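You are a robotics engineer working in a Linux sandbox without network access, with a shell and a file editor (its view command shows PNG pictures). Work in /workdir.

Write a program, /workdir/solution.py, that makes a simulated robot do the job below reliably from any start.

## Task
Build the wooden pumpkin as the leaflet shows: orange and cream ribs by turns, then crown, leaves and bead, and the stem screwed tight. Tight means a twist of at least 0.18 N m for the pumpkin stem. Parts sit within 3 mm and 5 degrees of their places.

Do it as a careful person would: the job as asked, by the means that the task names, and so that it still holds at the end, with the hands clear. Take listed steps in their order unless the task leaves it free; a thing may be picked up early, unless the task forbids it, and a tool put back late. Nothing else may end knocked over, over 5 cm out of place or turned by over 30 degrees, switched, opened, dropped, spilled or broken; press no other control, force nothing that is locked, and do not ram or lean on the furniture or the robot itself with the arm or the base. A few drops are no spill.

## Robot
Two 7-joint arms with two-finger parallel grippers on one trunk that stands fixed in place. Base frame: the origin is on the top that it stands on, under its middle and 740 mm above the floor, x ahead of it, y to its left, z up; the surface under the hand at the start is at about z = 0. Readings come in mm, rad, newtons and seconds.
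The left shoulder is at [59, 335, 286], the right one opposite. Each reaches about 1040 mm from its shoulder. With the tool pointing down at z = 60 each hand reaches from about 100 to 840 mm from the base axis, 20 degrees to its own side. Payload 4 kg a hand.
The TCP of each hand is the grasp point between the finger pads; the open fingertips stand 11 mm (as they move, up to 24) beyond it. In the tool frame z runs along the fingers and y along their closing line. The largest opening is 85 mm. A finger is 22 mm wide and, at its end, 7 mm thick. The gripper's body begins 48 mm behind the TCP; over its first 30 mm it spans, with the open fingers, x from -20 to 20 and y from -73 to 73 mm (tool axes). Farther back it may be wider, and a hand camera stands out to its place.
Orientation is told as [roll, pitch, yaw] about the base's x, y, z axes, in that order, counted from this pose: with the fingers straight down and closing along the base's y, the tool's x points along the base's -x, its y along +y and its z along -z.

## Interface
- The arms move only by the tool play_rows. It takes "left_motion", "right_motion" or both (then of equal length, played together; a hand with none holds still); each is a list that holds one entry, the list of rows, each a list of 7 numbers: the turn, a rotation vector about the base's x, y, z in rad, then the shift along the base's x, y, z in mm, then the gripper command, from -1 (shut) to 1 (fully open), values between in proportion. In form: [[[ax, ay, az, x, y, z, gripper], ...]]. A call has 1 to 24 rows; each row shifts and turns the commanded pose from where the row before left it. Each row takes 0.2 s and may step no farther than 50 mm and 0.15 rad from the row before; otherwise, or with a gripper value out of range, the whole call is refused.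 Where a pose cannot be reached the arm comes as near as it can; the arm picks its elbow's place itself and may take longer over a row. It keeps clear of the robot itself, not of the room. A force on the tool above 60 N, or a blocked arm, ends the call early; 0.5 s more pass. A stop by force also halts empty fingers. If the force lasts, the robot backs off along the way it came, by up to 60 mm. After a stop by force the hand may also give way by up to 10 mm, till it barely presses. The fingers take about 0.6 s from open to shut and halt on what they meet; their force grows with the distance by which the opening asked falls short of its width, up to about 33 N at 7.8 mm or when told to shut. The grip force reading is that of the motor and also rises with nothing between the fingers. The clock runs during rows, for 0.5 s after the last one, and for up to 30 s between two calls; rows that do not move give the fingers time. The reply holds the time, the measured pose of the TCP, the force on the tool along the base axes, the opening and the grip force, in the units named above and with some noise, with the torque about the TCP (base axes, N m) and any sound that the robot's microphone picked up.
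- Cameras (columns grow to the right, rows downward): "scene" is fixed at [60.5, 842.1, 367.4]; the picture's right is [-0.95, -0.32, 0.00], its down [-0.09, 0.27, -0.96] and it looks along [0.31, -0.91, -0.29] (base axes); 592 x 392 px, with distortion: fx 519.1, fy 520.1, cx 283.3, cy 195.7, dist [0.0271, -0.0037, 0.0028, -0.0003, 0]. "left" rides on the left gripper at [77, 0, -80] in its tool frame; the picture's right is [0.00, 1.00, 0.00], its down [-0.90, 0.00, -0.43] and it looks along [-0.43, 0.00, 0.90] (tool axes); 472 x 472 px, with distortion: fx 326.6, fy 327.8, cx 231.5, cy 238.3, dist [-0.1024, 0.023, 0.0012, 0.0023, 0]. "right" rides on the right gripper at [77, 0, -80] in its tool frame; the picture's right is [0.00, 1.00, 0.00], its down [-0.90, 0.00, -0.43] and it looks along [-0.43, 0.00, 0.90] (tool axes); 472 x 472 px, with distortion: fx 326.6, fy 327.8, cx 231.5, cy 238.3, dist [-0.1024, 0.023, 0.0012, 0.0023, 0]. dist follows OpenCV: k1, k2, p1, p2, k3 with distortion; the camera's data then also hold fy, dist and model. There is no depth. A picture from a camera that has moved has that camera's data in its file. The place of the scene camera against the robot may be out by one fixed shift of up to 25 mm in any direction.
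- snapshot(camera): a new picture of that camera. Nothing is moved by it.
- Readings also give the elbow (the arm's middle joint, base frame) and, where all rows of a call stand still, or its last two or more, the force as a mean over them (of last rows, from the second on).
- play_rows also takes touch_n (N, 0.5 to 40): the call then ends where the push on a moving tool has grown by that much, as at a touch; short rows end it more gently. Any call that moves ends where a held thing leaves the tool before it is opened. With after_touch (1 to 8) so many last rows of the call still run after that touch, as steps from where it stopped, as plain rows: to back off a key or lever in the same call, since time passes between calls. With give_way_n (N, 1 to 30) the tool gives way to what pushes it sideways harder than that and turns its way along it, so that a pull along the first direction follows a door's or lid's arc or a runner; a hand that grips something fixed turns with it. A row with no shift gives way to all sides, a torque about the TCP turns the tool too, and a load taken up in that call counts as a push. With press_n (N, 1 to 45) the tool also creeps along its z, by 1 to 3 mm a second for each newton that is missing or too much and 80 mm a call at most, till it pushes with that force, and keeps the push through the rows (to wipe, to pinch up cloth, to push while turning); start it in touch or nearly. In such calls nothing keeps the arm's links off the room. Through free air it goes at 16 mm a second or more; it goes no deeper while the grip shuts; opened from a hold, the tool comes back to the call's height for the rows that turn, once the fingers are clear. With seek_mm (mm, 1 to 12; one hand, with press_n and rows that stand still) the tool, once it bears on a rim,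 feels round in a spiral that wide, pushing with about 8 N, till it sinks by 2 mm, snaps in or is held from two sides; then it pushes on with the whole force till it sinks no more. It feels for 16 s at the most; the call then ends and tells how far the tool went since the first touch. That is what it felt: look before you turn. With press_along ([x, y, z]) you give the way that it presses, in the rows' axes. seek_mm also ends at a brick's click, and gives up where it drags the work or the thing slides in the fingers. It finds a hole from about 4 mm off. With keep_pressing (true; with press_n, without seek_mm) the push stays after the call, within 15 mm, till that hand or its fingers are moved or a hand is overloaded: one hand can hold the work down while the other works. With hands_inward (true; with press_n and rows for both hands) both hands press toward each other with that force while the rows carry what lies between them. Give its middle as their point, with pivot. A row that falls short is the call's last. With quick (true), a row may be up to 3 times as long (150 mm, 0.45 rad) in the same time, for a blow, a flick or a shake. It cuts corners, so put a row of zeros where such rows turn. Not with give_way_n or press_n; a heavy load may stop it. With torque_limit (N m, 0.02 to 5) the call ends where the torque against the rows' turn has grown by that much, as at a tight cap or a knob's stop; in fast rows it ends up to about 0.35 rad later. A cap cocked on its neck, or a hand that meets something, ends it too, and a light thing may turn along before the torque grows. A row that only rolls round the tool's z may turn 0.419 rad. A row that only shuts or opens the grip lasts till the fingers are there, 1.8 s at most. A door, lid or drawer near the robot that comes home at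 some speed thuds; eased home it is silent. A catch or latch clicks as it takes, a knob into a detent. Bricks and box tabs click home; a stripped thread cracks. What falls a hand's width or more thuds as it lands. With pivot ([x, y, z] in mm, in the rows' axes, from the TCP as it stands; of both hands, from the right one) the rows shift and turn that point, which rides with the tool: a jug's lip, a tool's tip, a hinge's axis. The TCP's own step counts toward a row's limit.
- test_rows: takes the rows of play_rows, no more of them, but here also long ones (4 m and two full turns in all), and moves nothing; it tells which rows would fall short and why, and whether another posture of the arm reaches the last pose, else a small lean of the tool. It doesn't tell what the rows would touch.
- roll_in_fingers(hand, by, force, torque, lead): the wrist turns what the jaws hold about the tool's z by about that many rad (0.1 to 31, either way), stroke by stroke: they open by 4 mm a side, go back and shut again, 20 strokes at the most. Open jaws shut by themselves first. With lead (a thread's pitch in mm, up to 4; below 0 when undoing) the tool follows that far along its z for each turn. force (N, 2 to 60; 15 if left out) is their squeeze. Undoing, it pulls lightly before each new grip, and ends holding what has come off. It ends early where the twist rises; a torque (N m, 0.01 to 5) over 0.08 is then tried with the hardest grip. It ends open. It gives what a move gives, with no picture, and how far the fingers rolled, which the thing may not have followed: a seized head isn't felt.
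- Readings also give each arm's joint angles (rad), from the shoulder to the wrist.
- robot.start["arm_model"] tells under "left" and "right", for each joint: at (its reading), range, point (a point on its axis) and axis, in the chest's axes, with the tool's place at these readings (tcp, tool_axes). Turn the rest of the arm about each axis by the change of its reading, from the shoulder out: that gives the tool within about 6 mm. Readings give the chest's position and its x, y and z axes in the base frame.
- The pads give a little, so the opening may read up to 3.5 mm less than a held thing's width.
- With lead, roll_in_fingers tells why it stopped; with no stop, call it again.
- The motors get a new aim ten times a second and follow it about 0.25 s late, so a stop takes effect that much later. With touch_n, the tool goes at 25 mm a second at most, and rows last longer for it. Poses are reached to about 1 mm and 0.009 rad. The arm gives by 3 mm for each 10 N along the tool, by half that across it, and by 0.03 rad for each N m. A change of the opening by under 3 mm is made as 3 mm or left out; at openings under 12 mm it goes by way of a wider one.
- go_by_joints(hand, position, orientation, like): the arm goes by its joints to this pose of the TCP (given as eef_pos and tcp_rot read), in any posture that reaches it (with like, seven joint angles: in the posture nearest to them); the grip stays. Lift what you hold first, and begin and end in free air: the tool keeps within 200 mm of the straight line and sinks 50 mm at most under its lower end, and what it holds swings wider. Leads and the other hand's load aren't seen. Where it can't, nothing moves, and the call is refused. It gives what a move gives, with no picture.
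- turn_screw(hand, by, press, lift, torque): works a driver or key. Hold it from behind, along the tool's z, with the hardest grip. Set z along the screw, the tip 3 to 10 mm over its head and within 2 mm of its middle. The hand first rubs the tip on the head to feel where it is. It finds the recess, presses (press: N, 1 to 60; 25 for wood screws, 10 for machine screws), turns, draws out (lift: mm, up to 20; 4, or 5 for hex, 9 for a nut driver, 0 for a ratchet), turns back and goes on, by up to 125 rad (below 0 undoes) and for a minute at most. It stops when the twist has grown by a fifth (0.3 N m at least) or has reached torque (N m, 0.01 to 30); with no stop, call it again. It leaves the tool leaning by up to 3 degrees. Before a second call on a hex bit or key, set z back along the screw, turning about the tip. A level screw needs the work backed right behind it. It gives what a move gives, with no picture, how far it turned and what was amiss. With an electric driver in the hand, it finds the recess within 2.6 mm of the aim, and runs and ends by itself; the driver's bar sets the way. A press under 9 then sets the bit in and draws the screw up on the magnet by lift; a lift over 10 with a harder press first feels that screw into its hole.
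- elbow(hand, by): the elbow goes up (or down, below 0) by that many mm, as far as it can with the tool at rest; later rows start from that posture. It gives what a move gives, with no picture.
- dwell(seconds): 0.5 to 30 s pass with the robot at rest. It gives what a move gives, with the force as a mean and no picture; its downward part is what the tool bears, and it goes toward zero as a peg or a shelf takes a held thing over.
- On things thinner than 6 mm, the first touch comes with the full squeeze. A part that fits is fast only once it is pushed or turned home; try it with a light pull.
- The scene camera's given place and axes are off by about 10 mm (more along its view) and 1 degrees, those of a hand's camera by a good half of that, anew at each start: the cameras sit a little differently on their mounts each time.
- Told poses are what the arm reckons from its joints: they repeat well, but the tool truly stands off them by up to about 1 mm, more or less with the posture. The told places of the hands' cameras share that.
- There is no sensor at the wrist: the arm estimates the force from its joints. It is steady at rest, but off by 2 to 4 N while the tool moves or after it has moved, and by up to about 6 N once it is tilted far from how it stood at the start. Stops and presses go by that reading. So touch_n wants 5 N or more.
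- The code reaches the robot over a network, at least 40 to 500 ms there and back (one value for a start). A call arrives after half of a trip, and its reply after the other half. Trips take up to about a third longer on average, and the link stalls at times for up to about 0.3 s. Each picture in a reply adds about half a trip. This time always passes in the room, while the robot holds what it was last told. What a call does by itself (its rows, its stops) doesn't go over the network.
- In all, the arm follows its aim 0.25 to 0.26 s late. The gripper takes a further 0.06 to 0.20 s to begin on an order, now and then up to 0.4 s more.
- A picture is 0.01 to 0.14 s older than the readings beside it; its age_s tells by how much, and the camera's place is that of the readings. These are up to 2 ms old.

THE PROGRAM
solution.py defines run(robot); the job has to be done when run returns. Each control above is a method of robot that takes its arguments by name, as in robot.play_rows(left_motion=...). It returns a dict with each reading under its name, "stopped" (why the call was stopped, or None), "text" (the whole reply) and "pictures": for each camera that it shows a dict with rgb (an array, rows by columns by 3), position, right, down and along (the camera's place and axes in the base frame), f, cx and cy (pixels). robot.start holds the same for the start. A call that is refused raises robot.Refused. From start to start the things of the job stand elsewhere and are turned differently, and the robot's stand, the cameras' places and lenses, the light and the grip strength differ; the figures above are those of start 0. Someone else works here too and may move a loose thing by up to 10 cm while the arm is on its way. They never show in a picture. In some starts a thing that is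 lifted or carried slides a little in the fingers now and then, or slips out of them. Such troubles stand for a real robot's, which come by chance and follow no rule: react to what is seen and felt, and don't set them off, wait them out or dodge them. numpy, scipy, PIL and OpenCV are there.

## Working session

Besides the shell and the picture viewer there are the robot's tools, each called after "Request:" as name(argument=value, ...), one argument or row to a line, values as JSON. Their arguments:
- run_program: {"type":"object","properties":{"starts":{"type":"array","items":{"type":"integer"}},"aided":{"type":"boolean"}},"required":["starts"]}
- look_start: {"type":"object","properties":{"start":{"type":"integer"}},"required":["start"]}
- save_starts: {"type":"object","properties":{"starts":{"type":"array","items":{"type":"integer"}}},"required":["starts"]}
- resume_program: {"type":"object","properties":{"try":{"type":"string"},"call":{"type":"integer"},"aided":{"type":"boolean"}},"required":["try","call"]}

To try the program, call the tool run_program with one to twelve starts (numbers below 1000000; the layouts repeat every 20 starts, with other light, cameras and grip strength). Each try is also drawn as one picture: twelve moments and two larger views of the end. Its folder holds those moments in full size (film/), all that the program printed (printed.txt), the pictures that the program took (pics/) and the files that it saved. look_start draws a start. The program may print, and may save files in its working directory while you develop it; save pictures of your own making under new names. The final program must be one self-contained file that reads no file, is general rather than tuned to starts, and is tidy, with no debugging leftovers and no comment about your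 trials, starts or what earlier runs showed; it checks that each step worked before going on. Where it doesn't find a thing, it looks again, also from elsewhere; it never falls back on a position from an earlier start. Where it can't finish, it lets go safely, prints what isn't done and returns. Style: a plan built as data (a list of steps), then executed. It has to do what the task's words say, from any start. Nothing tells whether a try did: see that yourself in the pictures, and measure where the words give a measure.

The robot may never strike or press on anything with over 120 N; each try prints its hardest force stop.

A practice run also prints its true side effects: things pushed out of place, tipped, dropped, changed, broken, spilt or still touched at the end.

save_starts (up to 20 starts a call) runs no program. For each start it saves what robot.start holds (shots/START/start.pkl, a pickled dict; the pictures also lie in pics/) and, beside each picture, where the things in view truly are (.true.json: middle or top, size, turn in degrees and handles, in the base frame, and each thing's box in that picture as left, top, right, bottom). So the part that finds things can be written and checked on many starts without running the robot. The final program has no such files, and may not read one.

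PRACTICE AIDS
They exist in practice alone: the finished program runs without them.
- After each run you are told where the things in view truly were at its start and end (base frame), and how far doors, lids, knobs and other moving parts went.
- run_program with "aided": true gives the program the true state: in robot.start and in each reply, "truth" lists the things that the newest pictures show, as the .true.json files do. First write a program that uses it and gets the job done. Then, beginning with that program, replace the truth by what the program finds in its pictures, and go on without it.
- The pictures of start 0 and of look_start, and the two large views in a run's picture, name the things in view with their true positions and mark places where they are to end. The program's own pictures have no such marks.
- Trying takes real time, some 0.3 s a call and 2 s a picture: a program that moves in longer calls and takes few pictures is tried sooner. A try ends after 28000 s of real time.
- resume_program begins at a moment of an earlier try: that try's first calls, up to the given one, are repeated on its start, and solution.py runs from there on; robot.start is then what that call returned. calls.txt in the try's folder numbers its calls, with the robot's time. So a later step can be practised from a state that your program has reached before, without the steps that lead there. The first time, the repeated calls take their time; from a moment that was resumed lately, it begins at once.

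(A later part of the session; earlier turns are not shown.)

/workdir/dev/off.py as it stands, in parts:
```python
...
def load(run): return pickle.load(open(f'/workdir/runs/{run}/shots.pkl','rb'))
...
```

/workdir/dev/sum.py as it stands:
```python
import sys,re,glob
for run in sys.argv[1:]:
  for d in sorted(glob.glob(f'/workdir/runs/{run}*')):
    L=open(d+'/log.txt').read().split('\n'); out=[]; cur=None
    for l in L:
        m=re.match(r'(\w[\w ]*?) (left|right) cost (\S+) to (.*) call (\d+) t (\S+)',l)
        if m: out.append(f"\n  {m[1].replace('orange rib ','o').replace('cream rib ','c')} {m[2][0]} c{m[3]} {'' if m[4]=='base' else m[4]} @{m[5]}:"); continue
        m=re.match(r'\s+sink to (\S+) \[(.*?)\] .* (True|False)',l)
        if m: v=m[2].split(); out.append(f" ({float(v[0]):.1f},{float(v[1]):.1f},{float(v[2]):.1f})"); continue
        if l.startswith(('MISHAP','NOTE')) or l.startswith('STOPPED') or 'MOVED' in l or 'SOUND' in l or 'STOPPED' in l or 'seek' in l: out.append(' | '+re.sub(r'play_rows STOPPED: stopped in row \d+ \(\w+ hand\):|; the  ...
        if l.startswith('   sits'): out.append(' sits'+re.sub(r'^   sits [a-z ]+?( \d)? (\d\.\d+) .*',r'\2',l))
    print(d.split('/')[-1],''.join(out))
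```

Request:
run_program(
  starts=[284,285,286,287,288,289,290,291,297,298,299,300],
  aided=true,
)

```text
start 284: the program ran to its end; ended at 3191 s after 1198 calls; force stops 0; side effects: none; picture: runs/036_start284/film.png
truly, at the start (base frame, mm): pumpkin base middle [183.0, 16.0, 92.0], turned -127.0 degrees; orange rib middle [166.0, 232.0, 69.0], turned -90.0 degrees; orange rib middle [208.0, 232.0, 69.0], turned -90.0 degrees; orange rib middle [250.0, 232.0, 69.0], turned -90.0 degrees; orange rib middle [292.0, 232.0, 69.0], turned -90.0 degrees; orange rib middle [334.0, 232.0, 69.0], turned -90.0 degrees; cream rib middle [166.0, -233.0, 69.0], turned 90.0 degrees; cream rib middle [208.0, -233.0, 69.0], turned 90.0 degrees; cream rib middle [250.0, -233.0, 69.0], turned 90.0 degrees; cream rib middle [292.0, -233.0, 69.0], turned 90.0 degrees; cream rib middle [334.0, -233.0, 69.0], turned 90.0 degrees; large leaf middle [409.0, 397.0, 4.0], turned 100.0 degrees; small leaf middle [191.0, -358.0, 4.0], turned 79.0 degrees; wooden bead middle [247.0, -390.0, 7.0], turned -179.0 degrees; pumpkin stem middle [342.0, -374.0, 12.0], turned 14.0 degrees; leaflet middle [541.0, -91.0, 133.0], turned -84.0 degrees
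truly, at the end (base frame, mm): pumpkin base middle [206.0, -12.0, 92.0], turned -92.0 degrees; orange rib middle [242.0, 33.0, 79.0], turned 52.0 degrees; orange rib middle [260.0, -31.0, 79.0], turned -19.0 degrees; orange rib middle [204.0, -69.0, 79.0], turned -93.0 degrees; orange rib middle [151.0, -27.0, 79.0], turned -164.0 degrees; orange rib middle [176.0, 36.0, 79.0], turned 121.0 degrees; cream rib middle [171.0, -57.0, 79.0], turned -128.0 degrees; cream rib middle [239.0, -59.0, 79.0], turned -54.0 degrees; cream rib middle [208.0, 45.0, 79.0], turned 89.0 degrees; cream rib middle [153.0, 9.0, 79.0], turned 158.0 degrees; cream rib middle [262.0, 3.0, 79.0], turned 15.0 degrees; crown disc middle [207.0, -12.0, 140.0], turned 120.0 degrees; large leaf middle [201.0, -38.0, 150.0], turned -102.0 degrees; wooden bead middle [247.0, -390.0, 7.0], turned -179.0 degrees; pumpkin stem middle [342.0, -374.0, 12.0], turned 14.0 degrees
Stopped: the small leaf is not to be found.
Not done: bring small leaf, straighten small leaf, bring bead, bring stem, tighten stem

start 285: the program ran to its end; ended at 2718 s after 1318 calls; force stops 0; side effects: none; picture: runs/036_start285/film.png
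truly, at the start (base frame, mm): pumpkin base middle [318.0, 281.0, 92.0], turned -7.0 degrees; orange rib middle [166.0, 532.0, 69.0], turned -90.0 degrees; orange rib middle [208.0, 532.0, 69.0], turned -90.0 degrees; orange rib middle [250.0, 532.0, 69.0], turned -90.0 degrees; orange rib middle [292.0, 532.0, 69.0], turned -90.0 degrees; orange rib middle [334.0, 532.0, 69.0], turned -90.0 degrees; cream rib middle [250.0, 67.0, 69.0], turned 90.0 degrees; cream rib middle [292.0, 67.0, 69.0], turned 90.0 degrees; cream rib middle [334.0, 67.0, 69.0], turned 90.0 degrees; crown disc middle [198.0, 718.0, 6.0], turned 34.0 degrees; large leaf middle [346.0, 840.0, 4.0], turned -7.0 degrees; small leaf middle [102.0, 38.0, 4.0], turned 98.0 degrees; wooden bead middle [206.0, -123.0, 7.0], turned 172.0 degrees; pumpkin stem middle [232.0, -195.0, 12.0], turned 23.0 degrees; leaflet middle [522.0, 235.0, 133.0], turned -90.0 degrees
truly, at the end (base frame, mm): pumpkin base middle [280.0, 301.0, 92.0], turned -19.0 degrees; orange rib middle [279.0, 244.0, 79.0], turned -91.0 degrees; orange rib middle [226.0, 285.0, 79.0], turned -163.0 degrees; orange rib middle [334.0, 283.0, 79.0], turned -19.0 degrees; orange rib middle [315.0, 346.0, 79.0], turned 53.0 degrees; orange rib middle [248.0, 348.0, 79.0], turned 125.0 degrees; cream rib middle [282.0, 358.0, 79.0], turned 89.0 degrees; cream rib middle [246.0, 256.0, 79.0], turned -127.0 degrees; cream rib middle [227.0, 320.0, 79.0], turned 160.0 degrees; cream rib middle [313.0, 254.0, 79.0], turned -56.0 degrees; cream rib middle [335.0, 317.0, 79.0], turned 16.0 degrees; crown disc middle [281.0, 301.0, 140.0], turned -178.0 degrees; large leaf middle [304.0, 288.0, 150.0], turned -31.0 degrees; small leaf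 middle [278.0, 319.0, 158.0], turned 100.0 degrees; wooden bead middle [281.0, 301.0, 169.0], turned -180.0 degrees; pumpkin stem middle [280.0, 301.0, 198.0], turned 35.0 degrees

start 286: the program ran to its end; ended at 5763 s after 2780 calls; force stops 0; side effects: none; picture: runs/036_start286/film.png
truly, at the start (base frame, mm): pumpkin base middle [377.0, -98.0, 92.0], turned -37.0 degrees; orange rib middle [167.0, -134.0, 69.0], turned 0.0 degrees; orange rib middle [167.0, -92.0, 69.0], turned 0.0 degrees; orange rib middle [167.0, -50.0, 69.0], turned 0.0 degrees; orange rib middle [167.0, -8.0, 69.0], turned 0.0 degrees; orange rib middle [167.0, 34.0, 69.0], turned 0.0 degrees; cream rib middle [633.0, -134.0, 69.0], turned 180.0 degrees; cream rib middle [633.0, -92.0, 69.0], turned 180.0 degrees; cream rib middle [633.0, -50.0, 69.0], turned 180.0 degrees; cream rib middle [633.0, -8.0, 69.0], turned 180.0 degrees; cream rib middle [633.0, 34.0, 69.0], turned 180.0 degrees; crown disc middle [109.0, 168.0, 6.0], turned 111.0 degrees; large leaf middle [1.0, -114.0, 4.0], turned -166.0 degrees; small leaf middle [813.0, -240.0, 4.0], turned 142.0 degrees; wooden bead middle [757.0, 72.0, 7.0], turned -78.0 degrees; pumpkin stem middle [892.0, -31.0, 12.0], turned -38.0 degrees
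truly, at the end (base frame, mm): pumpkin base middle [378.0, -102.0, 92.0], turned -43.0 degrees; orange rib middle [336.0, -64.0, 79.0], turned 138.0 degrees; orange rib middle [389.0, -158.0, 79.0], turned -79.0 degrees; orange rib middle [435.0, -110.0, 79.0], turned -8.0 degrees; orange rib middle [402.0, -51.0, 79.0], turned 66.0 degrees; orange rib middle [328.0, -130.0, 79.0], turned -151.0 degrees; cream rib middle [428.0, -75.0, 79.0], turned 29.0 degrees; cream rib middle [353.0, -154.0, 79.0], turned -116.0 degrees; cream rib middle [419.0, -142.0, 79.0], turned -44.0 degrees; cream rib middle [322.0, -95.0, 79.0], turned 173.0 degrees; cream rib middle [368.0, -46.0, 79.0], turned 100.0 degrees; crown disc middle [378.0, -102.0, 140.0], turned 139.0 degrees; large leaf middle [377.0, -129.0, 150.0], turned -91.0 degrees; small leaf middle [391.0, -90.0, 158.0], turned 43.0 degrees; wooden bead middle [378.0, -102.0, 169.0], turned 27.0 degrees; pumpkin stem middle [378.0, -102.0, 198.0], turned -64.0 degrees

start 287: the program ran to its end; ended at 2375 s after 1047 calls; force stops 0; side effects: none; picture: runs/036_start287/film.png
truly, at the start (base frame, mm): pumpkin base middle [258.0, -360.0, 92.0], turned 146.0 degrees; orange rib middle [165.0, -142.0, 69.0], turned -45.0 degrees; orange rib middle [195.0, -113.0, 69.0], turned -45.0 degrees; orange rib middle [224.0, -83.0, 69.0], turned -45.0 degrees; orange rib middle [254.0, -53.0, 69.0], turned -45.0 degrees; orange rib middle [284.0, -24.0, 69.0], turned -45.0 degrees; cream rib middle [494.0, -471.0, 69.0], turned 135.0 degrees; cream rib middle [524.0, -442.0, 69.0], turned 135.0 degrees; cream rib middle [553.0, -412.0, 69.0], turned 135.0 degrees; cream rib middle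 [583.0, -382.0, 69.0], turned 135.0 degrees; cream rib middle [613.0, -352.0, 69.0], turned 135.0 degrees; crown disc middle [-50.0, -176.0, 6.0], turned 94.0 degrees; large leaf middle [149.0, 162.0, 4.0], turned 19.0 degrees; small leaf middle [481.0, -678.0, 4.0], turned -79.0 degrees; wooden bead middle [718.0, -542.0, 7.0], turned 45.0 degrees; pumpkin stem middle [773.0, -450.0, 12.0], turned 158.0 degrees
truly, at the end (base frame, mm): pumpkin base middle [255.0, -357.0, 92.0], turned 140.0 degrees; orange rib middle [303.0, -326.0, 79.0], turned 32.0 degrees; orange rib middle [241.0, -301.0, 79.0], turned 104.0 degrees; orange rib middle [299.0, -393.0, 79.0], turned -40.0 degrees; orange rib middle [233.0, -410.0, 79.0], turned -112.0 degrees; orange rib middle [198.0, -353.0, 79.0], turned 176.0 degrees; cream rib middle [211.0, -320.0, 79.0], turned 139.0 degrees; cream rib middle [206.0, -387.0, 79.0], turned -148.0 degrees; cream rib middle [269.0, -412.0, 79.0], turned -76.0 degrees; cream rib middle [312.0, -361.0, 79.0], turned -4.0 degrees; cream rib middle [276.0, -304.0, 79.0], turned 69.0 degrees; crown disc middle [256.0, -357.0, 140.0], turned 152.0 degrees; large leaf middle [280.0, -347.0, 150.0], turned 22.0 degrees; small leaf middle [239.0, -348.0, 158.0], turned 152.0 degrees; wooden bead middle [256.0, -357.0, 169.0], turned -154.0 degrees; pumpkin stem middle [255.0, -357.0, 198.0], turned 175.0 degrees

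start 288: the program ran to its end; ended at 733 s after 318 calls; force stops 0; side effects: pk orange2 is still touched; picture: runs/036_start288/film.png
truly, at the start (base frame, mm): pumpkin base middle [251.0, 271.0, 92.0], turned -45.0 degrees; orange rib middle [216.0, 532.0, 69.0], turned -90.0 degrees; orange rib middle [258.0, 532.0, 69.0], turned -90.0 degrees; orange rib middle [300.0, 532.0, 69.0], turned -90.0 degrees; orange rib middle [342.0, 532.0, 69.0], turned -90.0 degrees; orange rib middle [384.0, 532.0, 69.0], turned -90.0 degrees; cream rib middle [216.0, 67.0, 69.0], turned 90.0 degrees; cream rib middle [258.0, 67.0, 69.0], turned 90.0 degrees; cream rib middle [300.0, 67.0, 69.0], turned 90.0 degrees; cream rib middle [342.0, 67.0, 69.0], turned 90.0 degrees; cream rib middle [384.0, 67.0, 69.0], turned 90.0 degrees; crown disc middle [71.0, 555.0, 6.0], turned 81.0 degrees; large leaf middle [360.0, 689.0, 4.0], turned 160.0 degrees; small leaf middle [271.0, -147.0, 4.0], turned -136.0 degrees; wooden bead middle [309.0, -73.0, 7.0], turned 87.0 degrees; pumpkin stem middle [475.0, -162.0, 12.0], turned -108.0 degrees
truly, at the end (base frame, mm): pumpkin base middle [251.0, 271.0, 92.0], turned -45.0 degrees; orange rib middle [291.0, 231.0, 79.0], turned -45.0 degrees; orange rib middle [302.0, 296.0, 79.0], turned 24.0 degrees; orange rib middle [267.0, 29.0, 318.0], turned -23.0 degrees; orange rib middle [342.0, 532.0, 69.0], turned -90.0 degrees; orange rib middle [384.0, 532.0, 69.0], turned -90.0 degrees; cream rib middle [216.0, 67.0, 69.0], turned 90.0 degrees; cream rib middle [258.0, 67.0, 69.0], turned 90.0 degrees; cream rib middle [300.0, 67.0, 69.0], turned 90.0 degrees; cream rib middle [342.0, 67.0, 69.0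], turned 90.0 degrees; cream rib middle [384.0, 67.0, 69.0], turned 90.0 degrees; crown disc middle [71.0, 555.0, 6.0], turned 81.0 degrees; large leaf middle [360.0, 689.0, 4.0], turned 160.0 degrees; wooden bead middle [309.0, -73.0, 7.0], turned 87.0 degrees
Stopped: the right hand has no clear way.
Not done: bring orange rib 3, bring orange rib 4, bring orange rib 5, bring cream rib 1, bring cream rib 2, bring cream rib 3, bring cream rib 4, bring cream rib 5, check_ribs crown, bring crown, bring large leaf, straighten large leaf, bring small leaf, straighten small leaf, bring bead, bring stem, tighten stem

start 289: the program ran to its end; ended at 3147 s after 1159 calls; force stops 0; side effects: none; picture: runs/036_start289/film.png
truly, at the start (base frame, mm): pumpkin base middle [217.0, 350.0, 92.0], turned -42.0 degrees; orange rib middle [216.0, 532.0, 69.0], turned -90.0 degrees; orange rib middle [258.0, 532.0, 69.0], turned -90.0 degrees; orange rib middle [300.0, 532.0, 69.0], turned -90.0 degrees; orange rib middle [342.0, 532.0, 69.0], turned -90.0 degrees; orange rib middle [384.0, 532.0, 69.0], turned -90.0 degrees; cream rib middle [216.0, 67.0, 69.0], turned 90.0 degrees; cream rib middle [258.0, 67.0, 69.0], turned 90.0 degrees; cream rib middle [300.0, 67.0, 69.0], turned 90.0 degrees; cream rib middle [342.0, 67.0, 69.0], turned 90.0 degrees; cream rib middle [384.0, 67.0, 69.0], turned 90.0 degrees; crown disc middle [90.0, 570.0, 6.0], turned 99.0 degrees; large leaf middle [228.0, 668.0, 4.0], turned 93.0 degrees; wooden bead middle [432.0, 115.0, 7.0], turned 33.0 degrees; pumpkin stem middle [191.0, -114.0, 12.0], turned -176.0 degrees; leaflet middle [577.0, 261.0, 133.0], turned -94.0 degrees
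truly, at the end (base frame, mm): pumpkin base middle [111.0, 197.0, 95.0], turned -83.0 degrees; orange rib middle [150.0, 154.0, 84.0], turned -46.0 degrees; orange rib middle [83.0, 146.0, 85.0], turned -119.0 degrees; orange rib middle [104.0, 252.0, 79.0], turned 95.0 degrees; orange rib middle [162.0, 220.0, 80.0], turned 26.0 degrees; orange rib middle [182.0, 196.0, 29.0], turned -115.0 degrees; cream rib middle [216.0, 67.0, 69.0], turned 90.0 degrees; cream rib middle [258.0, 67.0, 69.0], turned 90.0 degrees; cream rib middle [300.0, 67.0, 69.0], turned 90.0 degrees; cream rib middle [342.0, 67.0, 69.0], turned 90.0 degrees; cream rib middle [384.0, 67.0, 69.0], turned 90.0 degrees; crown disc middle [90.0, 570.0, 6.0], turned 99.0 degrees; large leaf middle [228.0, 668.0, 4.0], turned 93.0 degrees; small leaf middle [90.0, 103.0, 5.0], turned -102.0 degrees; wooden bead middle [432.0, 115.0, 7.0], turned 33.0 degrees
Stopped: no hand has a way to bring the orange rib 5.
Not done: bring orange rib 5, bring cream rib 1, bring cream rib 2, bring cream rib 3, bring cream rib 4, bring cream rib 5, check_ribs crown, bring crown, bring large leaf, straighten large leaf, bring small leaf, straighten small leaf, bring bead, bring stem, tighten stem

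start 290: the program ran to its end; ended at 2435 s after 1204 calls; force stops 0; side effects: none; picture: runs/036_start290/film.png
truly, at the start (base frame, mm): pumpkin base middle [377.0, 270.0, 92.0], turned 102.0 degrees; orange rib middle [494.0, 471.0, 69.0], turned -135.0 degrees; orange rib middle [524.0, 442.0, 69.0], turned -135.0 degrees; orange rib middle [553.0, 412.0, 69.0], turned -135.0 degrees; orange rib middle [583.0, 382.0, 69.0], turned -135.0 degrees; orange rib middle [613.0, 353.0, 69.0], turned -135.0 degrees; cream rib middle [165.0, 142.0, 69.0], turned 45.0 degrees; cream rib middle [195.0, 113.0, 69.0], turned 45.0 degrees; cream rib middle [224.0, 83.0, 69.0], turned 45.0 degrees; cream rib middle [254.0, 53.0, 69.0], turned 45.0 degrees; cream rib middle [284.0, 24.0, 69.0], turned 45.0 degrees; crown disc middle [416.0, 595.0, 6.0], turned 125.0 degrees; large leaf middle [711.0, 507.0, 4.0], turned -121.0 degrees; small leaf middle [78.0, 62.0, 4.0], turned -15.0 degrees; leaflet middle [592.0, 67.0, 133.0], turned -139.0 degrees
truly, at the end (base frame, mm): pumpkin base middle [377.0, 270.0, 92.0], turned 103.0 degrees; orange rib middle [328.0, 241.0, 79.0], turned -149.0 degrees; orange rib middle [389.0, 215.0, 79.0], turned -77.0 degrees; orange rib middle [433.0, 265.0, 79.0], turned -5.0 degrees; orange rib middle [400.0, 323.0, 79.0], turned 67.0 degrees; orange rib middle [334.0, 308.0, 79.0], turned 139.0 degrees; cream rib middle [365.0, 326.0, 79.0], turned 102.0 degrees; cream rib middle [355.0, 218.0, 79.0], turned -113.0 degrees; cream rib middle [426.0, 300.0, 79.0], turned 31.0 degrees; cream rib middle [419.0, 233.0, 79.0], turned -41.0 degrees; cream rib middle [320.0, 276.0, 79.0], turned 175.0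 degrees; crown disc middle [377.0, 270.0, 140.0], turned 83.0 degrees; large leaf middle [352.0, 260.0, 150.0], turned -160.0 degrees; small leaf middle [393.0, 261.0, 158.0], turned -30.0 degrees; wooden bead middle [377.0, 270.0, 169.0], turned -175.0 degrees; pumpkin stem middle [377.0, 270.0, 198.0], turned 142.0 degrees

start 291: the program ran to its end; ended at 2604 s after 1208 calls; force stops 0; side effects: none; picture: runs/036_start291/film.png
truly, at the start (base frame, mm): pumpkin base middle [176.0, 59.0, 92.0], turned 177.0 degrees; orange rib middle [216.0, 283.0, 69.0], turned -90.0 degrees; orange rib middle [258.0, 283.0, 69.0], turned -90.0 degrees; orange rib middle [300.0, 283.0, 69.0], turned -90.0 degrees; orange rib middle [342.0, 283.0, 69.0], turned -90.0 degrees; orange rib middle [384.0, 283.0, 69.0], turned -90.0 degrees; cream rib middle [216.0, -183.0, 69.0], turned 90.0 degrees; cream rib middle [258.0, -183.0, 69.0], turned 90.0 degrees; cream rib middle [300.0, -183.0, 69.0], turned 90.0 degrees; cream rib middle [342.0, -183.0, 69.0], turned 90.0 degrees; cream rib middle [384.0, -183.0, 69.0], turned 90.0 degrees; crown disc middle [226.0, 459.0, 6.0], turned 161.0 degrees; large leaf middle [451.0, 450.0, 4.0], turned -175.0 degrees; small leaf middle [213.0, -307.0, 4.0], turned 165.0 degrees; wooden bead middle [353.0, -296.0, 7.0], turned 67.0 degrees; pumpkin stem middle [348.0, -374.0, 12.0], turned -108.0 degrees
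truly, at the end (base frame, mm): pumpkin base middle [179.0, 59.0, 92.0], turned 173.0 degrees; orange rib middle [229.0, 87.0, 79.0], turned 29.0 degrees; orange rib middle [221.0, 20.0, 79.0], turned -43.0 degrees; orange rib middle [123.0, 65.0, 79.0], turned 174.0 degrees; orange rib middle [156.0, 7.0, 79.0], turned -115.0 degrees; orange rib middle [169.0, 115.0, 79.0], turned 101.0 degrees; cream rib middle [130.0, 31.0, 79.0], turned -150.0 degrees; cream rib middle [204.0, 111.0, 79.0], turned 65.0 degrees; cream rib middle [138.0, 98.0, 79.0], turned 137.0 degrees; cream rib middle [236.0, 52.0, 79.0], turned -7.0 degrees; cream rib middle [190.0, 3.0, 79.0], turned -79.0 degrees; crown disc middle [180.0, 59.0, 140.0], turned 128.0 degrees; large leaf middle [179.0, 85.0, 150.0], turned 91.0 degrees; small leaf middle [167.0, 46.0, 158.0], turned -138.0 degrees; wooden bead middle [180.0, 59.0, 169.0], turned -87.0 degrees; pumpkin stem middle [179.0, 59.0, 198.0], turned 98.0 degrees

start 297: the program ran to its end; ended at 1797 s after 954 calls; force stops 0; side effects: none; picture: runs/036_start297/film.png
truly, at the start (base frame, mm): pumpkin base middle [400.0, 213.0, 92.0], turned 128.0 degrees; orange rib middle [494.0, 471.0, 69.0], turned -135.0 degrees; orange rib middle [524.0, 442.0, 69.0], turned -135.0 degrees; orange rib middle [553.0, 412.0, 69.0], turned -135.0 degrees; orange rib middle [583.0, 382.0, 69.0], turned -135.0 degrees; orange rib middle [613.0, 353.0, 69.0], turned -135.0 degrees; cream rib middle [165.0, 142.0, 69.0], turned 45.0 degrees; cream rib middle [195.0, 113.0, 69.0], turned 45.0 degrees; cream rib middle [224.0, 83.0, 69.0], turned 45.0 degrees; cream rib middle [254.0, 53.0, 69.0], turned 45.0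 degrees; cream rib middle [284.0, 24.0, 69.0], turned 45.0 degrees; crown disc middle [377.0, 594.0, 6.0], turned 72.0 degrees; large leaf middle [660.0, 592.0, 4.0], turned -118.0 degrees; small leaf middle [55.0, 211.0, 4.0], turned 171.0 degrees; wooden bead middle [85.0, 69.0, 7.0], turned -90.0 degrees; pumpkin stem middle [29.0, -174.0, 12.0], turned -146.0 degrees
truly, at the end (base frame, mm): pumpkin base middle [398.0, 211.0, 92.0], turned 123.0 degrees; orange rib middle [453.0, 225.0, 79.0], turned 15.0 degrees; orange rib middle [361.0, 167.0, 79.0], turned -129.0 degrees; orange rib middle [428.0, 163.0, 79.0], turned -57.0 degrees; orange rib middle [401.0, 268.0, 79.0], turned 87.0 degrees; orange rib middle [344.0, 231.0, 79.0], turned 159.0 degrees; cream rib middle [343.0, 196.0, 79.0], turned -165.0 degrees; cream rib middle [450.0, 190.0, 79.0], turned -22.0 degrees; cream rib middle [434.0, 255.0, 79.0], turned 51.0 degrees; cream rib middle [366.0, 259.0, 79.0], turned 123.0 degrees; cream rib middle [394.0, 154.0, 79.0], turned -93.0 degrees; crown disc middle [397.0, 211.0, 140.0], turned 1.0 degrees; large leaf middle [403.0, 237.0, 150.0], turned 76.0 degrees; small leaf middle [380.0, 203.0, 158.0], turned -154.0 degrees; wooden bead middle [397.0, 211.0, 169.0], turned -91.0 degrees; pumpkin stem middle [397.0, 211.0, 198.0], turned -36.0 degrees

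start 298: the program ran to its end; ended at 2140 s after 1024 calls; force stops 0; side effects: none; picture: runs/036_start298/film.png
truly, at the start (base frame, mm): pumpkin base middle [372.0, 262.0, 92.0], turned 150.0 degrees; orange rib middle [494.0, 471.0, 69.0], turned -135.0 degrees; orange rib middle [524.0, 442.0, 69.0], turned -135.0 degrees; orange rib middle [553.0, 412.0, 69.0], turned -135.0 degrees; orange rib middle [583.0, 382.0, 69.0], turned -135.0 degrees; orange rib middle [613.0, 353.0, 69.0], turned -135.0 degrees; cream rib middle [165.0, 142.0, 69.0], turned 45.0 degrees; cream rib middle [195.0, 113.0, 69.0], turned 45.0 degrees; cream rib middle [224.0, 83.0, 69.0], turned 45.0 degrees; cream rib middle [254.0, 53.0, 69.0], turned 45.0 degrees; cream rib middle [284.0, 24.0, 69.0], turned 45.0 degrees; crown disc middle [458.0, 596.0, 6.0], turned -93.0 degrees; large leaf middle [724.0, 694.0, 4.0], turned 145.0 degrees; small leaf middle [42.0, 138.0, 4.0], turned 19.0 degrees; leaflet middle [558.0, -40.0, 133.0], turned -130.0 degrees
truly, at the end (base frame, mm): pumpkin base middle [372.0, 262.0, 92.0], turned 150.0 degrees; orange rib middle [395.0, 210.0, 79.0], turned -66.0 degrees; orange rib middle [428.0, 268.0, 79.0], turned 6.0 degrees; orange rib middle [384.0, 318.0, 79.0], turned 78.0 degrees; orange rib middle [329.0, 224.0, 79.0], turned -138.0 degrees; orange rib middle [322.0, 290.0, 79.0], turned 150.0 degrees; cream rib middle [348.0, 314.0, 79.0], turned 114.0 degrees; cream rib middle [414.0, 300.0, 79.0], turned 42.0 degrees; cream rib middle [360.0, 207.0, 79.0], turned -102.0 degrees; cream rib middle [421.0, 233.0, 79.0], turned -30.0 degrees; cream rib middle [315.0, 256.0, 79.0], turned -174.0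 degrees; crown disc middle [371.0, 262.0, 140.0], turned -45.0 degrees; large leaf middle [398.0, 260.0, 150.0], turned -4.0 degrees; small leaf middle [361.0, 277.0, 158.0], turned 124.0 degrees; wooden bead middle [371.0, 262.0, 169.0], turned 8.0 degrees; pumpkin stem middle [372.0, 262.0, 198.0], turned -90.0 degrees

start 299: the program ran to its end; ended at 1423 s after 594 calls; force stops 0; side effects: none; picture: runs/036_start299/film.png
truly, at the start (base frame, mm): pumpkin base middle [473.0, -16.0, 92.0], turned 165.0 degrees; orange rib middle [167.0, -134.0, 69.0], turned 0.0 degrees; orange rib middle [167.0, -92.0, 69.0], turned 0.0 degrees; orange rib middle [167.0, -50.0, 69.0], turned 0.0 degrees; orange rib middle [167.0, -8.0, 69.0], turned 0.0 degrees; orange rib middle [167.0, 34.0, 69.0], turned 0.0 degrees; cream rib middle [633.0, -134.0, 69.0], turned 180.0 degrees; cream rib middle [633.0, -92.0, 69.0], turned 180.0 degrees; cream rib middle [633.0, -50.0, 69.0], turned 180.0 degrees; cream rib middle [633.0, -8.0, 69.0], turned 180.0 degrees; cream rib middle [633.0, 34.0, 69.0], turned 180.0 degrees; crown disc middle [-84.0, -207.0, 6.0], turned 64.0 degrees; large leaf middle [37.0, -114.0, 4.0], turned 91.0 degrees; small leaf middle [873.0, -139.0, 4.0], turned -162.0 degrees; wooden bead middle [789.0, -82.0, 7.0], turned 126.0 degrees; pumpkin stem middle [783.0, 41.0, 12.0], turned -65.0 degrees
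truly, at the end (base frame, mm): pumpkin base middle [473.0, -16.0, 92.0], turned 165.0 degrees; orange rib middle [419.0, -35.0, 79.0], turned -162.0 degrees; orange rib middle [503.0, 32.0, 79.0], turned 58.0 degrees; orange rib middle [475.0, -73.0, 79.0], turned -88.0 degrees; orange rib middle [437.0, 29.0, 79.0], turned 129.0 degrees; orange rib middle [528.0, -30.0, 79.0], turned -13.0 degrees; cream rib middle [633.0, -134.0, 69.0], turned 180.0 degrees; cream rib middle [633.0, -95.0, 69.0], turned -174.0 degrees; cream rib middle [509.0, -60.0, 79.0], turned -50.0 degrees; cream rib middle [418.0, 0.0, 79.0], turned 164.0 degrees; crown disc middle [-84.0, -207.0, 6.0], turned 64.0 degrees; large leaf middle [37.0, -114.0, 4.0], turned 91.0 degrees; small leaf middle [873.0, -139.0, 4.0], turned -162.0 degrees; wooden bead middle [789.0, -82.0, 7.0], turned 126.0 degrees; pumpkin stem middle [783.0, 41.0, 12.0], turned -65.0 degrees
Stopped: no hand has a way to bring the cream rib 3.
Not done: bring cream rib 3, bring cream rib 4, bring cream rib 5, check_ribs crown, bring crown, bring large leaf, straighten large leaf, bring small leaf, straighten small leaf, bring bead, bring stem, tighten stem

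start 300: the program ran to its end; ended at 1763 s after 982 calls; force stops 0; side effects: none; picture: runs/036_start300/film.png
truly, at the start (base frame, mm): pumpkin base middle [251.0, -18.0, 92.0], turned 150.0 degrees; orange rib middle [216.0, 282.0, 69.0], turned -90.0 degrees; orange rib middle [258.0, 282.0, 69.0], turned -90.0 degrees; orange rib middle [300.0, 282.0, 69.0], turned -90.0 degrees; orange rib middle [342.0, 282.0, 69.0], turned -90.0 degrees; orange rib middle [384.0, 282.0, 69.0], turned -90.0 degrees; cream rib middle [216.0, -183.0, 69.0], turned 90.0 degrees; cream rib middle [258.0, -183.0, 69.0], turned 90.0 degrees; cream rib middle [300.0, -183.0, 69.0], turned 90.0 degrees; cream rib middle [342.0, -183.0, 69.0], turned 90.0 degrees; cream rib middle [384.0, -183.0, 69.0], turned 90.0 degrees; crown disc middle [521.0, 295.0, 6.0], turned -165.0 degrees; large leaf middle [394.0, 387.0, 4.0], turned -164.0 degrees; small leaf middle [345.0, -400.0, 4.0], turned -70.0 degrees; wooden bead middle [262.0, -276.0, 7.0], turned -12.0 degrees; pumpkin stem middle [400.0, -477.0, 12.0], turned -122.0 degrees
truly, at the end (base frame, mm): pumpkin base middle [252.0, -17.0, 92.0], turned 146.0 degrees; orange rib middle [195.0, -18.0, 79.0], turned -179.0 degrees; orange rib middle [297.0, 18.0, 79.0], turned 38.0 degrees; orange rib middle [236.0, -72.0, 79.0], turned -106.0 degrees; orange rib middle [299.0, -49.0, 79.0], turned -34.0 degrees; orange rib middle [233.0, 36.0, 79.0], turned 110.0 degrees; cream rib middle [207.0, -52.0, 79.0], turned -142.0 degrees; cream rib middle [271.0, -71.0, 79.0], turned -70.0 degrees; cream rib middle [205.0, 15.0, 79.0], turned 146.0 degrees; cream rib middle [309.0, -16.0, 79.0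], turned 1.0 degrees; crown disc middle [252.0, -17.0, 140.0], turned 154.0 degrees; large leaf middle [276.0, -5.0, 150.0], turned 27.0 degrees; small leaf middle [235.0, -11.0, 158.0], turned 160.0 degrees; wooden bead middle [253.0, -17.0, 169.0], turned 90.0 degrees; pumpkin stem middle [252.0, -17.0, 198.0], turned -135.0 degrees
```

```bash
cd /workdir; cp dev/final_035.py solution.py; for r in runs/036_*; do echo $r drops=$(grep -c "NOTE DROP" $r/log.txt) natural=$(grep -c "left the tool" $r/log.txt); done; for s in 288 299 289 284; do echo == $s; python dev/sum.py 036_start$s | tail -9 | cut -c1-900; done
```

```text
runs/036_start284 drops=7 natural=1
runs/036_start285 drops=11 natural=1
runs/036_start286 drops=10 natural=0
runs/036_start287 drops=9 natural=0
runs/036_start288 drops=2 natural=0
runs/036_start289 drops=3 natural=0
runs/036_start290 drops=8 natural=4
runs/036_start291 drops=12 natural=1
runs/036_start297 drops=8 natural=1
runs/036_start298 drops=8 natural=1
runs/036_start299 drops=5 natural=1
runs/036_start300 drops=7 natural=2
== 288
  o2 l c1.09  @179: (-0.3,0.4,5.3) (-0.4,-0.2,0.2) sits0.97
  o3 l c1.43  @206: | NOTE DROP orange rib 3 [320.23 457.98 148.84] call 216 | [217] SOUND ['heard: thud'] | MISHAP Lost('the orange rib 3 is not where it was') call 218
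  o3 l c1.68 hand @235:
  o3 r c3.48  @256: | MISHAP NoWay('the right hand has no clear way') call 264
  o3 r c2.71  @264: | MISHAP NoWay('the right hand has no clear way') call 272
  o3 r c2.71  @272: | MISHAP NoWay('the right hand has no clear way') call 280
  o3 r c2.71  @280: | MISHAP NoWay('the right hand has no clear way') call 288
  o3 r c2.71  @288: | MISHAP NoWay('the right hand has no clear way') call 296
  o3 r c2.71  @296: | MISHAP NoWay('the right hand has no clear way') call 304 | STOPPED the right hand has no clear way | NOTE put aside orange rib 3 call 304
== 299
  o5 r c2.22 hand @326:
  o5 l c2.11  @345: (0.2,-0.1,-0.4) sits0.98
  c1 l c2.3  @369: | NOTE DROP cream rib 1 [583.4 65.49 245.66] call 379 | [380] SOUND ['heard: thud'] | MISHAP Lost('the cream rib 1 is not where it was') call 381
  c1 l c7.73 hand @396:
  c1 r c1.48  @417: (-0.2,0.5,7.0) (0.2,0.6,2.0) sits0.89
  c2 r c2.74  @437: | NOTE DROP cream rib 2 [539.72 -28.58 249.55] call 450 | [451] SOUND ['heard: thud, thud'] | MISHAP Lost('the cream rib 2 is not where it was') call 452 | NOTE drag cream rib 2 right push 11.84 [-9.06 33.81 0. ] call 470 | NOTE drag cream rib 2 left push 11.74 [-9.06 33.81 0. ] call 498
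  c2 l c8.32 hand @525:
  c2 r c1.56  @544: (0.6,0.5,1.6) sits0.99
  c3 r c2.43  @559: | NOTE DROP cream rib 3 [613.57 -50.14 148.68] call 570 | MISHAP Lost('the cream rib 3 is not where it was') call 572 sits0.36 | MISHAP NoWay('no hand has a way to bring the cream rib 3') call 592 | MISHAP NoWay('no hand has a way to bring the cream rib 3') call 592 | MISHAP NoWay('no hand has a way to bring the cream rib 3') call 592 | MISHAP NoWay('no hand has a way to bring the cream rib 3') call 592 | MISHAP NoWay('no hand has a way to bring the cream rib 3') call 592 | MISHAP NoWay('no hand has a way to bring the cream rib 3') call 592 | STOPPED no hand has a way to bring the cream rib 3
== 289
  o2 l c7.21 hand @186:
  o2 r c2.79  @206: (-0.3,0.1,3.6) (-0.8,0.7,-1.3) sits0.93
  o3 l c1.97  @224: | NOTE DROP orange rib 3 [277.27 473.34 189.69] call 236 | [237] SOUND ['heard: thud'] | MISHAP Lost('the orange rib 3 is not where it was') call 238
  o3 l c1.35 hand @254:
  o3 r c5.61  @280: (-0.1,0.2,-3.0) (-0.3,0.2,-2.8) (-0.6,1.1,-2.6) (-0.3,-1.6,6.5) (1.8,-2.0,5.4) (1.6,-2.2,5.0) (1.5,-0.4,9.8) (-1.1,-0.5,9.9) (-0.8,0.9,1.3) sits1.0
  o4 l c1.74  @356: (-0.3,-0.6,4.1) (-0.1,-0.7,-0.2) sits0.95 | NOTE shift base left [36.37 21. 0. ] call 385 | MOVED pumpkin base (389, ([217., 350., 92., -42.])) 397 [253. 372. 92. -42.]
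  o5 l c3.5  @397: | NOTE DROP orange rib 5 [393.89 425.55 194.57] call 407 | [408] SOUND ['heard: thud'] | MISHAP Lost('the orange rib 5 is not where it was') call 409 | NOTE drag orange rib 5 left push 15.37 [ 60.62 -35. 0. ] call 424 | MOVED pumpkin base (428, ([253., 372., 92., -42.])) 439 [256. 373. 92. -45.] | NOTE drag orange rib 5 left grasp 11.08 [67.61 18.12 0. ] call 450 | NOTE shift base left [-10.87 -40.57 0. ] call 475 | MISHAP Lost('the base is not where it was') call 479 | NOTE drag orange rib 5 left push 13.27 [ 67.61 -18.12 0. ] call 488 | NOTE drag orange rib 5 left grasp 11.43 [60.62 35. 0. ] call 512 | NOTE shift base left [-10.87 -40.57 0. ] call 537 | MISHAP Lost('the base is not where it was') call 541 | NOTE drag orange rib 5 left push 13.58 [ 67.61 -18.12 0. ] call 550 | NOTE drag orange rib 5 left grasp 11.18 [67.61 18.12 0. ] call 574 | NOTE shift base left [-
  o5 l c2.61 hand @855: | MISHAP Lost('the orange rib 5 is not where it was') call 859 | NOTE drag orange rib 5 left grasp 10.11 [74.25 74.25 0. ] call 873 | NOTE drag orange rib 5 left push 10.21 [105. 0. 0.] call 897 | NOTE shift base left [-40.57 -10.87 0. ] call 921 | MOVED pumpkin base (925, ([217., 226., 92., -57.])) 933 [175. 215. 92. -59.]
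  o5 l c6.73 hand @933: | MISHAP Lost('the orange rib 5 is not where it was') call 937 | NOTE drag orange rib 5 left grasp 10.05 [90.93 52.5 0. ] call 951 | NOTE drag orange rib 5 left grasp 8.91 [101.42 27.18 0. ] call 976 | MOVED pumpkin base (980, ([178., 216., 92., -61.])) 991 [181. 217. 92. -64.] | NOTE shift base left [-36.37 -21. 0. ] call 1000 | MISHAP Lost('the base is not where it was') call 1004 | NOTE drag orange rib 5 left push 10.08 [105. 0. 0.] call 1013 | NOTE drag orange rib 5 left grasp 8.06 [101.42 -27.18 0. ] call 1038 | MOVED pumpkin base (1043, ([183., 217., 92., -66.])) 1054 [188. 217. 92. -70.] | NOTE shift base left [-36.37 -21. 0. ] call 1064 | MISHAP Lost('the base is not where it was') call 1068 | NOTE drag orange rib 5 left push 9.91 [101.42 -27.18 0. ] call 1077 | NOTE drag orange rib 5 left push 10.41 [ 90.93 -52.5 0. ] call 1101 | NOTE shift base left [-42
== 284
  c5 l c2.77  @512: | NOTE DROP cream rib 5 [ 160.09 -165.6 164.65] call 522 | [523] SOUND ['heard: thud'] | MISHAP Lost('the cream rib 5 is not where it was') call 524
  c5 l c1.53 hand @542:
  c5 r c2.15  @567: (0.3,0.0,-0.9) sits1.0
  crown l c4.06  @588: | NOTE DROP crown [280.67 440.36 113.21] call 599 | [600] SOUND ['heard: thud'] | MISHAP Lost('the crown is not where it was') call 601 | MOVED crown disc (593, ([ 68., 477., 6., 143.])) 607 [280. 441. 6. 129.]
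  crown l c1.5  @625: (0.2,0.6,39.9) (0.8,0.0,7.8) sits0.98
  large leaf l c1.03  @652: | NOTE DROP large leaf [399.6 114.76 198.79] call 662 | [663] SOUND ['heard: thud'] | MISHAP Lost('the large leaf is not where it was') call 664 | MOVED large leaf (656, ([409., 397., 4., 100.])) 670 [383. 100. 4. 100.]
  large leaf l c1.6  @679: | [690]  the held thing left the tool | MISHAP Lost('the large leaf is not where it was') call 690 | MOVED large leaf (684, ([383., 100., 4., 100.])) 696 [286. 33. 4. -68.] | NOTE drag large leaf left press 8.97 [35. 60.62 0. ] call 705 | MOVED large leaf (710, ([286., 33., 4., -68.])) 723 [318. 91. 4. -68.]
  large leaf l c1.11  @732: (0.2,-0.1,28.5) (0.6,0.6,-0.0) sits0.94
  small leaf l c5.56  @754: | NOTE DROP small leaf [ 255.06 -170.84 201.04] call 764 | [765] SOUND ['heard: thud'] | MISHAP Lost('the small leaf is not where it was') call 766 | MOVED small leaf (758, ([ 191., -358., 4., 79.])) 772 [ 208. -239. 18. 52.] | MISHAP NoWay('the small leaf is not to be found') call 837 | MISHAP NoWay('the small leaf is not to be found') call 906 | MISHAP NoWay('the small leaf is not to be found') call 985 | MISHAP NoWay('the small leaf is not to be found') call 1055 | MISHAP NoWay('the small leaf is not to be found') call 1126 | MISHAP NoWay('the small leaf is not to be found') call 1197 | STOPPED the small leaf is not to be found
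```

```bash
cd /workdir; export OMP_NUM_THREADS=1; tail -42 runs/036_start288/log.txt | cut -c1-230; sed -n '250,290p' runs/036_start288/calls.txt | awk '{printf "%s:%s ",$1,$4}'; echo; python - <<'EOF'
import pickle,numpy as np
np.set_printoptions(precision=2,suppress=True,linewidth=200)
C=pickle.load(open('/workdir/runs/036_start288/calls.pkl','rb'))
for n,name,k,r in C:
    if 252<=n<=282: print(n,name,list(k)[:1],np.array(r['right_eef_pos']),np.array(r['right_tcp_rot']),np.array(r['right_joint angles']),np.array(r['right_elbow']),'L',np.array(r['left_eef_pos']),r.get('stopped'))
EOF
```

```text
   measure base 0.79 574 [ 0.02 -0.25 -0.49] [ 0.    0.   -0.07]
   sits orange rib 2 0.97 89 [0.62 2.32 1.94] [15.67  9.19 33.3 ] TRUE [-1.34  1.19 -0.72] tilt 1 (mine 0.0) yaw 29.0 (mine 26.8)
checkpoint 206 orange rib 2 t 526.8
orange rib 3 left cost 1.43 to base call 206 t 526.8 cpu 90
   measure orange rack 0.93 734 [-0.13  0.03 -0.26] [0.   0.   0.74]
   gripped True 6.0 6 [0.3 0.2 0.3]
NOTE DROP orange rib 3 [320.23 457.98 148.84] call 216
   [217] SOUND ['heard: thud']
MISHAP Lost('the orange rib 3 is not where it was') call 218
checkpoint 218 mishap t 549.9
   search part orange rib 3 0.64 [289.66 400.64  12.53] 0 call 229
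   search part orange rib 3 0.74 [289.89 399.09  10.96] 1 call 232
   search part orange rib 3 0.75 [289.29 398.45   9.67] 2 call 235
   guess orange rib 3 0.7 [291.91 397.75   3.  ] 21
   anyhow orange rib 3 [(0.94, 320), (0.94, 320), (0.94, 321), (0.93, 319), (0.94, 321), (0.5, 143)] True TRUE [-0.62 -0.83  0.21] tilt 85 (mine 85.3) yaw 19.0 (mine 18.5)
orange rib 3 left cost 1.68 to hand call 235 t 589.9 cpu 97
   measure orange rib 3 0.96 118 [ 0.45  0.14 -0.27] [-0.   -0.   -6.33]
   gripped True 21.2 21 [0.  2.7 3.2]
   hold orange rib 3 0.28 27 [ 1.56 -1.22 -0.34] [ -2.68 -40.49   2.77] width 20.8 TRUE [ 2.02  2.46 -1.79] tilt 55 (mine 37.2) yaw -23.0 (mine -29.5)
   hold orange rib 3 1.0 75 [ 0.06 -1.25  2.6 ] [   0.23 -369.26  -90.07] width 20.8 TRUE [0.17 0.47 2.29] tilt 55 (mine 55.3) yaw -23.0 (mine -22.1)
   gripped True 6.0 6 [ 1.4 -5.8  0.4]
checkpoint 256 orange rib 3 t 640.2
orange rib 3 right cost 3.48 to base call 256 t 640.2 cpu 98
MISHAP NoWay('the right hand has no clear way') call 264
checkpoint 264 mishap t 654.9
orange rib 3 right cost 2.71 to base call 264 t 654.9 cpu 98
MISHAP NoWay('the right hand has no clear way') call 272
checkpoint 272 mishap t 667.2
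orange rib 3 right cost 2.71 to base call 272 t 667.2 cpu 98
MISHAP NoWay('the right hand has no clear way') call 280
checkpoint 280 mishap t 678.9
orange rib 3 right cost 2.71 to base call 280 t 678.9 cpu 99
MISHAP NoWay('the right hand has no clear way') call 288
checkpoint 288 mishap t 690.4
orange rib 3 right cost 2.71 to base call 288 t 690.4 cpu 99
MISHAP NoWay('the right hand has no clear way') call 296
checkpoint 296 mishap t 702.6
orange rib 3 right cost 2.71 to base call 296 t 702.6 cpu 99
MISHAP NoWay('the right hand has no clear way') call 304
checkpoint 304 mishap t 714.2
STOPPED the right hand has no clear way
NOTE put aside orange rib 3 call 304
250:play_rows 251:play_rows 252:play_rows 253:play_rows 254:play_rows 255:play_rows 256:play_rows 257:play_rows 258:play_rows 259:play_rows 260:elbow 261:play_rows 262:elbow 263:play_rows 264:elbow 265:play_rows 266:play_rows 267:play_rows 268:elbow 269:play_rows 270:elbow 271:play_rows 272:elbow 273:play_rows 274:play_rows 275:play_rows 276:elbow 277:play_rows 278:elbow 279:play_rows 280:elbow 281:play_rows 282:play_rows 283:play_rows 284:elbow 285:play_rows 286:elbow 287:play_rows 288:elbow 289:play_rows 290:play_rows 
252 play_rows ['right_motion'] [262.7 -69.6 386.2] [ 0.96 -0.01 -0.39] [-0.77 -0.58 -0.42  2.35 -1.2   1.5  -2.9 ] [-111.  -171.9  636. ] L [304.2 -11.2 368.1] None
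253 play_rows ['right_motion'] [272.6 -45.5 368.6] [ 0.96 -0.01 -0.39] [-0.79 -0.57 -0.57  2.38 -1.29  1.4  -2.88] [-104.8 -171.   639.2] L [304.5 -10.6 367.5] None
254 play_rows ['right_motion'] [272.1 -47.3 367.6] [ 0.96 -0.01 -0.39] [-0.79 -0.57 -0.56  2.38 -1.29  1.4  -2.88] [-105.9 -171.1  637.9] L [305.5  -9.7 368. ] None
255 play_rows ['left_motion'] [272.5 -45.5 367.4] [ 0.96 -0.01 -0.39] [-0.79 -0.57 -0.57  2.38 -1.29  1.4  -2.88] [-105.1 -171.   639. ] L [304.3 -10.8 367.7] None
256 play_rows ['left_motion'] [272.6 -45.6 367.5] [ 0.96 -0.01 -0.39] [-0.79 -0.57 -0.57  2.38 -1.29  1.4  -2.88] [-105.1 -171.   639. ] L [346.7  53.1 405.1] None
257 play_rows ['left_motion'] [272.5 -45.6 367.5] [ 0.96 -0.01 -0.39] [-0.79 -0.57 -0.57  2.38 -1.29  1.4  -2.88] [-105.1 -171.   639. ] L [195.  563.9 430.6] None
258 play_rows ['right_motion'] [262.3  -9.7 380.8] [ 0.88  0.23 -0.4 ] [-1.37 -0.83 -0.73  2.22 -1.34  2.05 -3.06] [ -9. -23. 566.] L [195.8 563.7 430.4] None
259 play_rows ['right_motion'] [262.3  -9.4 379.4] [ 0.88  0.23 -0.4 ] [-1.37 -0.83 -0.73  2.23 -1.34  2.05 -3.06] [ -9.  -23.2 564.9] L [195.8 563.7 430.4] None
260 elbow ['hand'] [262.3  -9.4 379.4] [ 0.88  0.23 -0.4 ] [-1.37 -0.83 -0.73  2.23 -1.34  2.05 -3.06] [ -9.  -23.2 564.9] L [195.8 563.7 430.4] None
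261 play_rows ['right_motion'] [262.1  -9.2 379.2] [ 0.88  0.24 -0.4 ] [-1.38 -0.83 -0.74  2.22 -1.33  2.05 -3.06] [ -8.1 -24.2 566.9] L [195.8 563.7 430.4] None
262 elbow ['hand'] [262.1  -9.2 379.1] [ 0.88  0.24 -0.4 ] [-1.38 -0.83 -0.74  2.22 -1.33  2.05 -3.06] [ -7.9 -24.  566.1] L [195.8 563.7 430.4] None
263 play_rows ['right_motion'] [261.9  -9.  378.9] [ 0.88  0.24 -0.39] [-1.38 -0.83 -0.75  2.22 -1.33  2.05 -3.06] [ -6.9 -25.1 567.9] L [195.8 563.7 430.4] None
264 elbow ['hand'] [261.6  -8.9 379. ] [ 0.88  0.24 -0.39] [-1.38 -0.83 -0.75  2.22 -1.33  2.05 -3.06] [ -6.9 -25.1 567.9] L [195.7 563.7 430.4] None
265 play_rows ['left_motion'] [261.6  -9.  379.1] [ 0.88  0.24 -0.39] [-1.38 -0.83 -0.75  2.22 -1.33  2.05 -3.06] [ -6.9 -25.1 567.9] L [310. 763. 431.] None
266 play_rows ['right_motion'] [261.5  -8.8 378.8] [ 0.88  0.25 -0.39] [-1.38 -0.82 -0.75  2.22 -1.33  2.05 -3.06] [ -5.8 -26.  569. ] L [310.1 763.  430.7] None
267 play_rows ['right_motion'] [261.4  -9.1 377.6] [ 0.88  0.25 -0.39] [-1.38 -0.82 -0.76  2.22 -1.33  2.05 -3.06] [ -5.9 -25.  569. ] L [310.1 763.1 430.7] None
268 elbow ['hand'] [261.4  -9.1 377.6] [ 0.88  0.25 -0.39] [-1.38 -0.82 -0.76  2.22 -1.33  2.05 -3.06] [ -6.1 -25.  567.8] L [310.1 763.  430.7] None
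269 play_rows ['right_motion'] [261.3  -8.9 377.5] [ 0.88  0.26 -0.39] [-1.38 -0.82 -0.76  2.22 -1.33  2.05 -3.06] [ -4.2 -26.  570.2] L [310.1 763.  430.7] None
270 elbow ['hand'] [261.2  -8.9 377.3] [ 0.88  0.26 -0.39] [-1.38 -0.82 -0.76  2.22 -1.33  2.05 -3.06] [ -4.2 -26.  570.2] L [310.1 763.  430.7] None
271 play_rows ['right_motion'] [261.   -8.7 377.2] [ 0.87  0.26 -0.38] [-1.39 -0.81 -0.77  2.22 -1.33  2.05 -3.06] [ -3.3 -26.9 571. ] L [310.1 763.  430.7] None
272 elbow ['hand'] [261.2  -8.3 377.1] [ 0.87  0.26 -0.38] [-1.39 -0.81 -0.77  2.22 -1.33  2.05 -3.06] [ -3.9 -27.2 571. ] L [310.1 763.  430.7] None
273 play_rows ['left_motion'] [261.2  -8.3 377.1] [ 0.87  0.26 -0.38] [-1.39 -0.81 -0.77  2.22 -1.33  2.05 -3.06] [ -3.9 -27.2 571. ] L [195.  563.1 431.5] None
274 play_rows ['right_motion'] [261.1  -8.6 376. ] [ 0.87  0.27 -0.38] [-1.39 -0.81 -0.78  2.22 -1.33  2.05 -3.06] [ -1.1 -27.9 573.1] L [194.9 563.1 431.3] None
275 play_rows ['right_motion'] [261.   -8.5 376. ] [ 0.87  0.27 -0.38] [-1.39 -0.81 -0.78  2.22 -1.33  2.05 -3.06] [ -1.9 -28.1 572.9] L [194.9 563.1 431.3] None
276 elbow ['hand'] [261.   -8.5 376. ] [ 0.87  0.27 -0.38] [-1.39 -0.81 -0.78  2.22 -1.33  2.05 -3.06] [ -1.  -27.8 573.2] L [194.9 563.1 431.3] None
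277 play_rows ['right_motion'] [260.9  -7.6 375.1] [ 0.86  0.28 -0.37] [-1.4  -0.81 -0.8   2.21 -1.33  2.05 -3.06] [  0.  -29.1 573. ] L [194.9 563.1 431.3] None
278 elbow ['hand'] [260.8  -7.7 375.1] [ 0.86  0.28 -0.38] [-1.4  -0.81 -0.8   2.21 -1.33  2.05 -3.06] [  0.  -29.1 573. ] L [194.9 563.1 431.3] None
279 play_rows ['right_motion'] [260.8  -7.7 374.9] [ 0.87  0.29 -0.37] [-1.4  -0.8  -0.8   2.21 -1.33  2.05 -3.06] [  0.9 -30.1 574.9] L [194.9 563.1 431.3] None
280 elbow ['hand'] [260.8  -7.7 374.9] [ 0.87  0.28 -0.37] [-1.4  -0.8  -0.8   2.21 -1.33  2.05 -3.06] [  0.9 -30.1 574.9] L [194.9 563.1 431.3] None
281 play_rows ['left_motion'] [260.8  -7.8 374.6] [ 0.87  0.28 -0.37] [-1.4  -0.8  -0.8   2.21 -1.33  2.05 -3.06] [  0.9 -30.1 574.9] L [309.7 762.1 430.6] None
282 play_rows ['right_motion'] [260.7  -7.7 374.2] [ 0.86  0.29 -0.38] [-1.4  -0.8  -0.81  2.21 -1.32  2.05 -3.06] [  2.  -30.1 575. ] L [309.7 762.1 430.6] None
```

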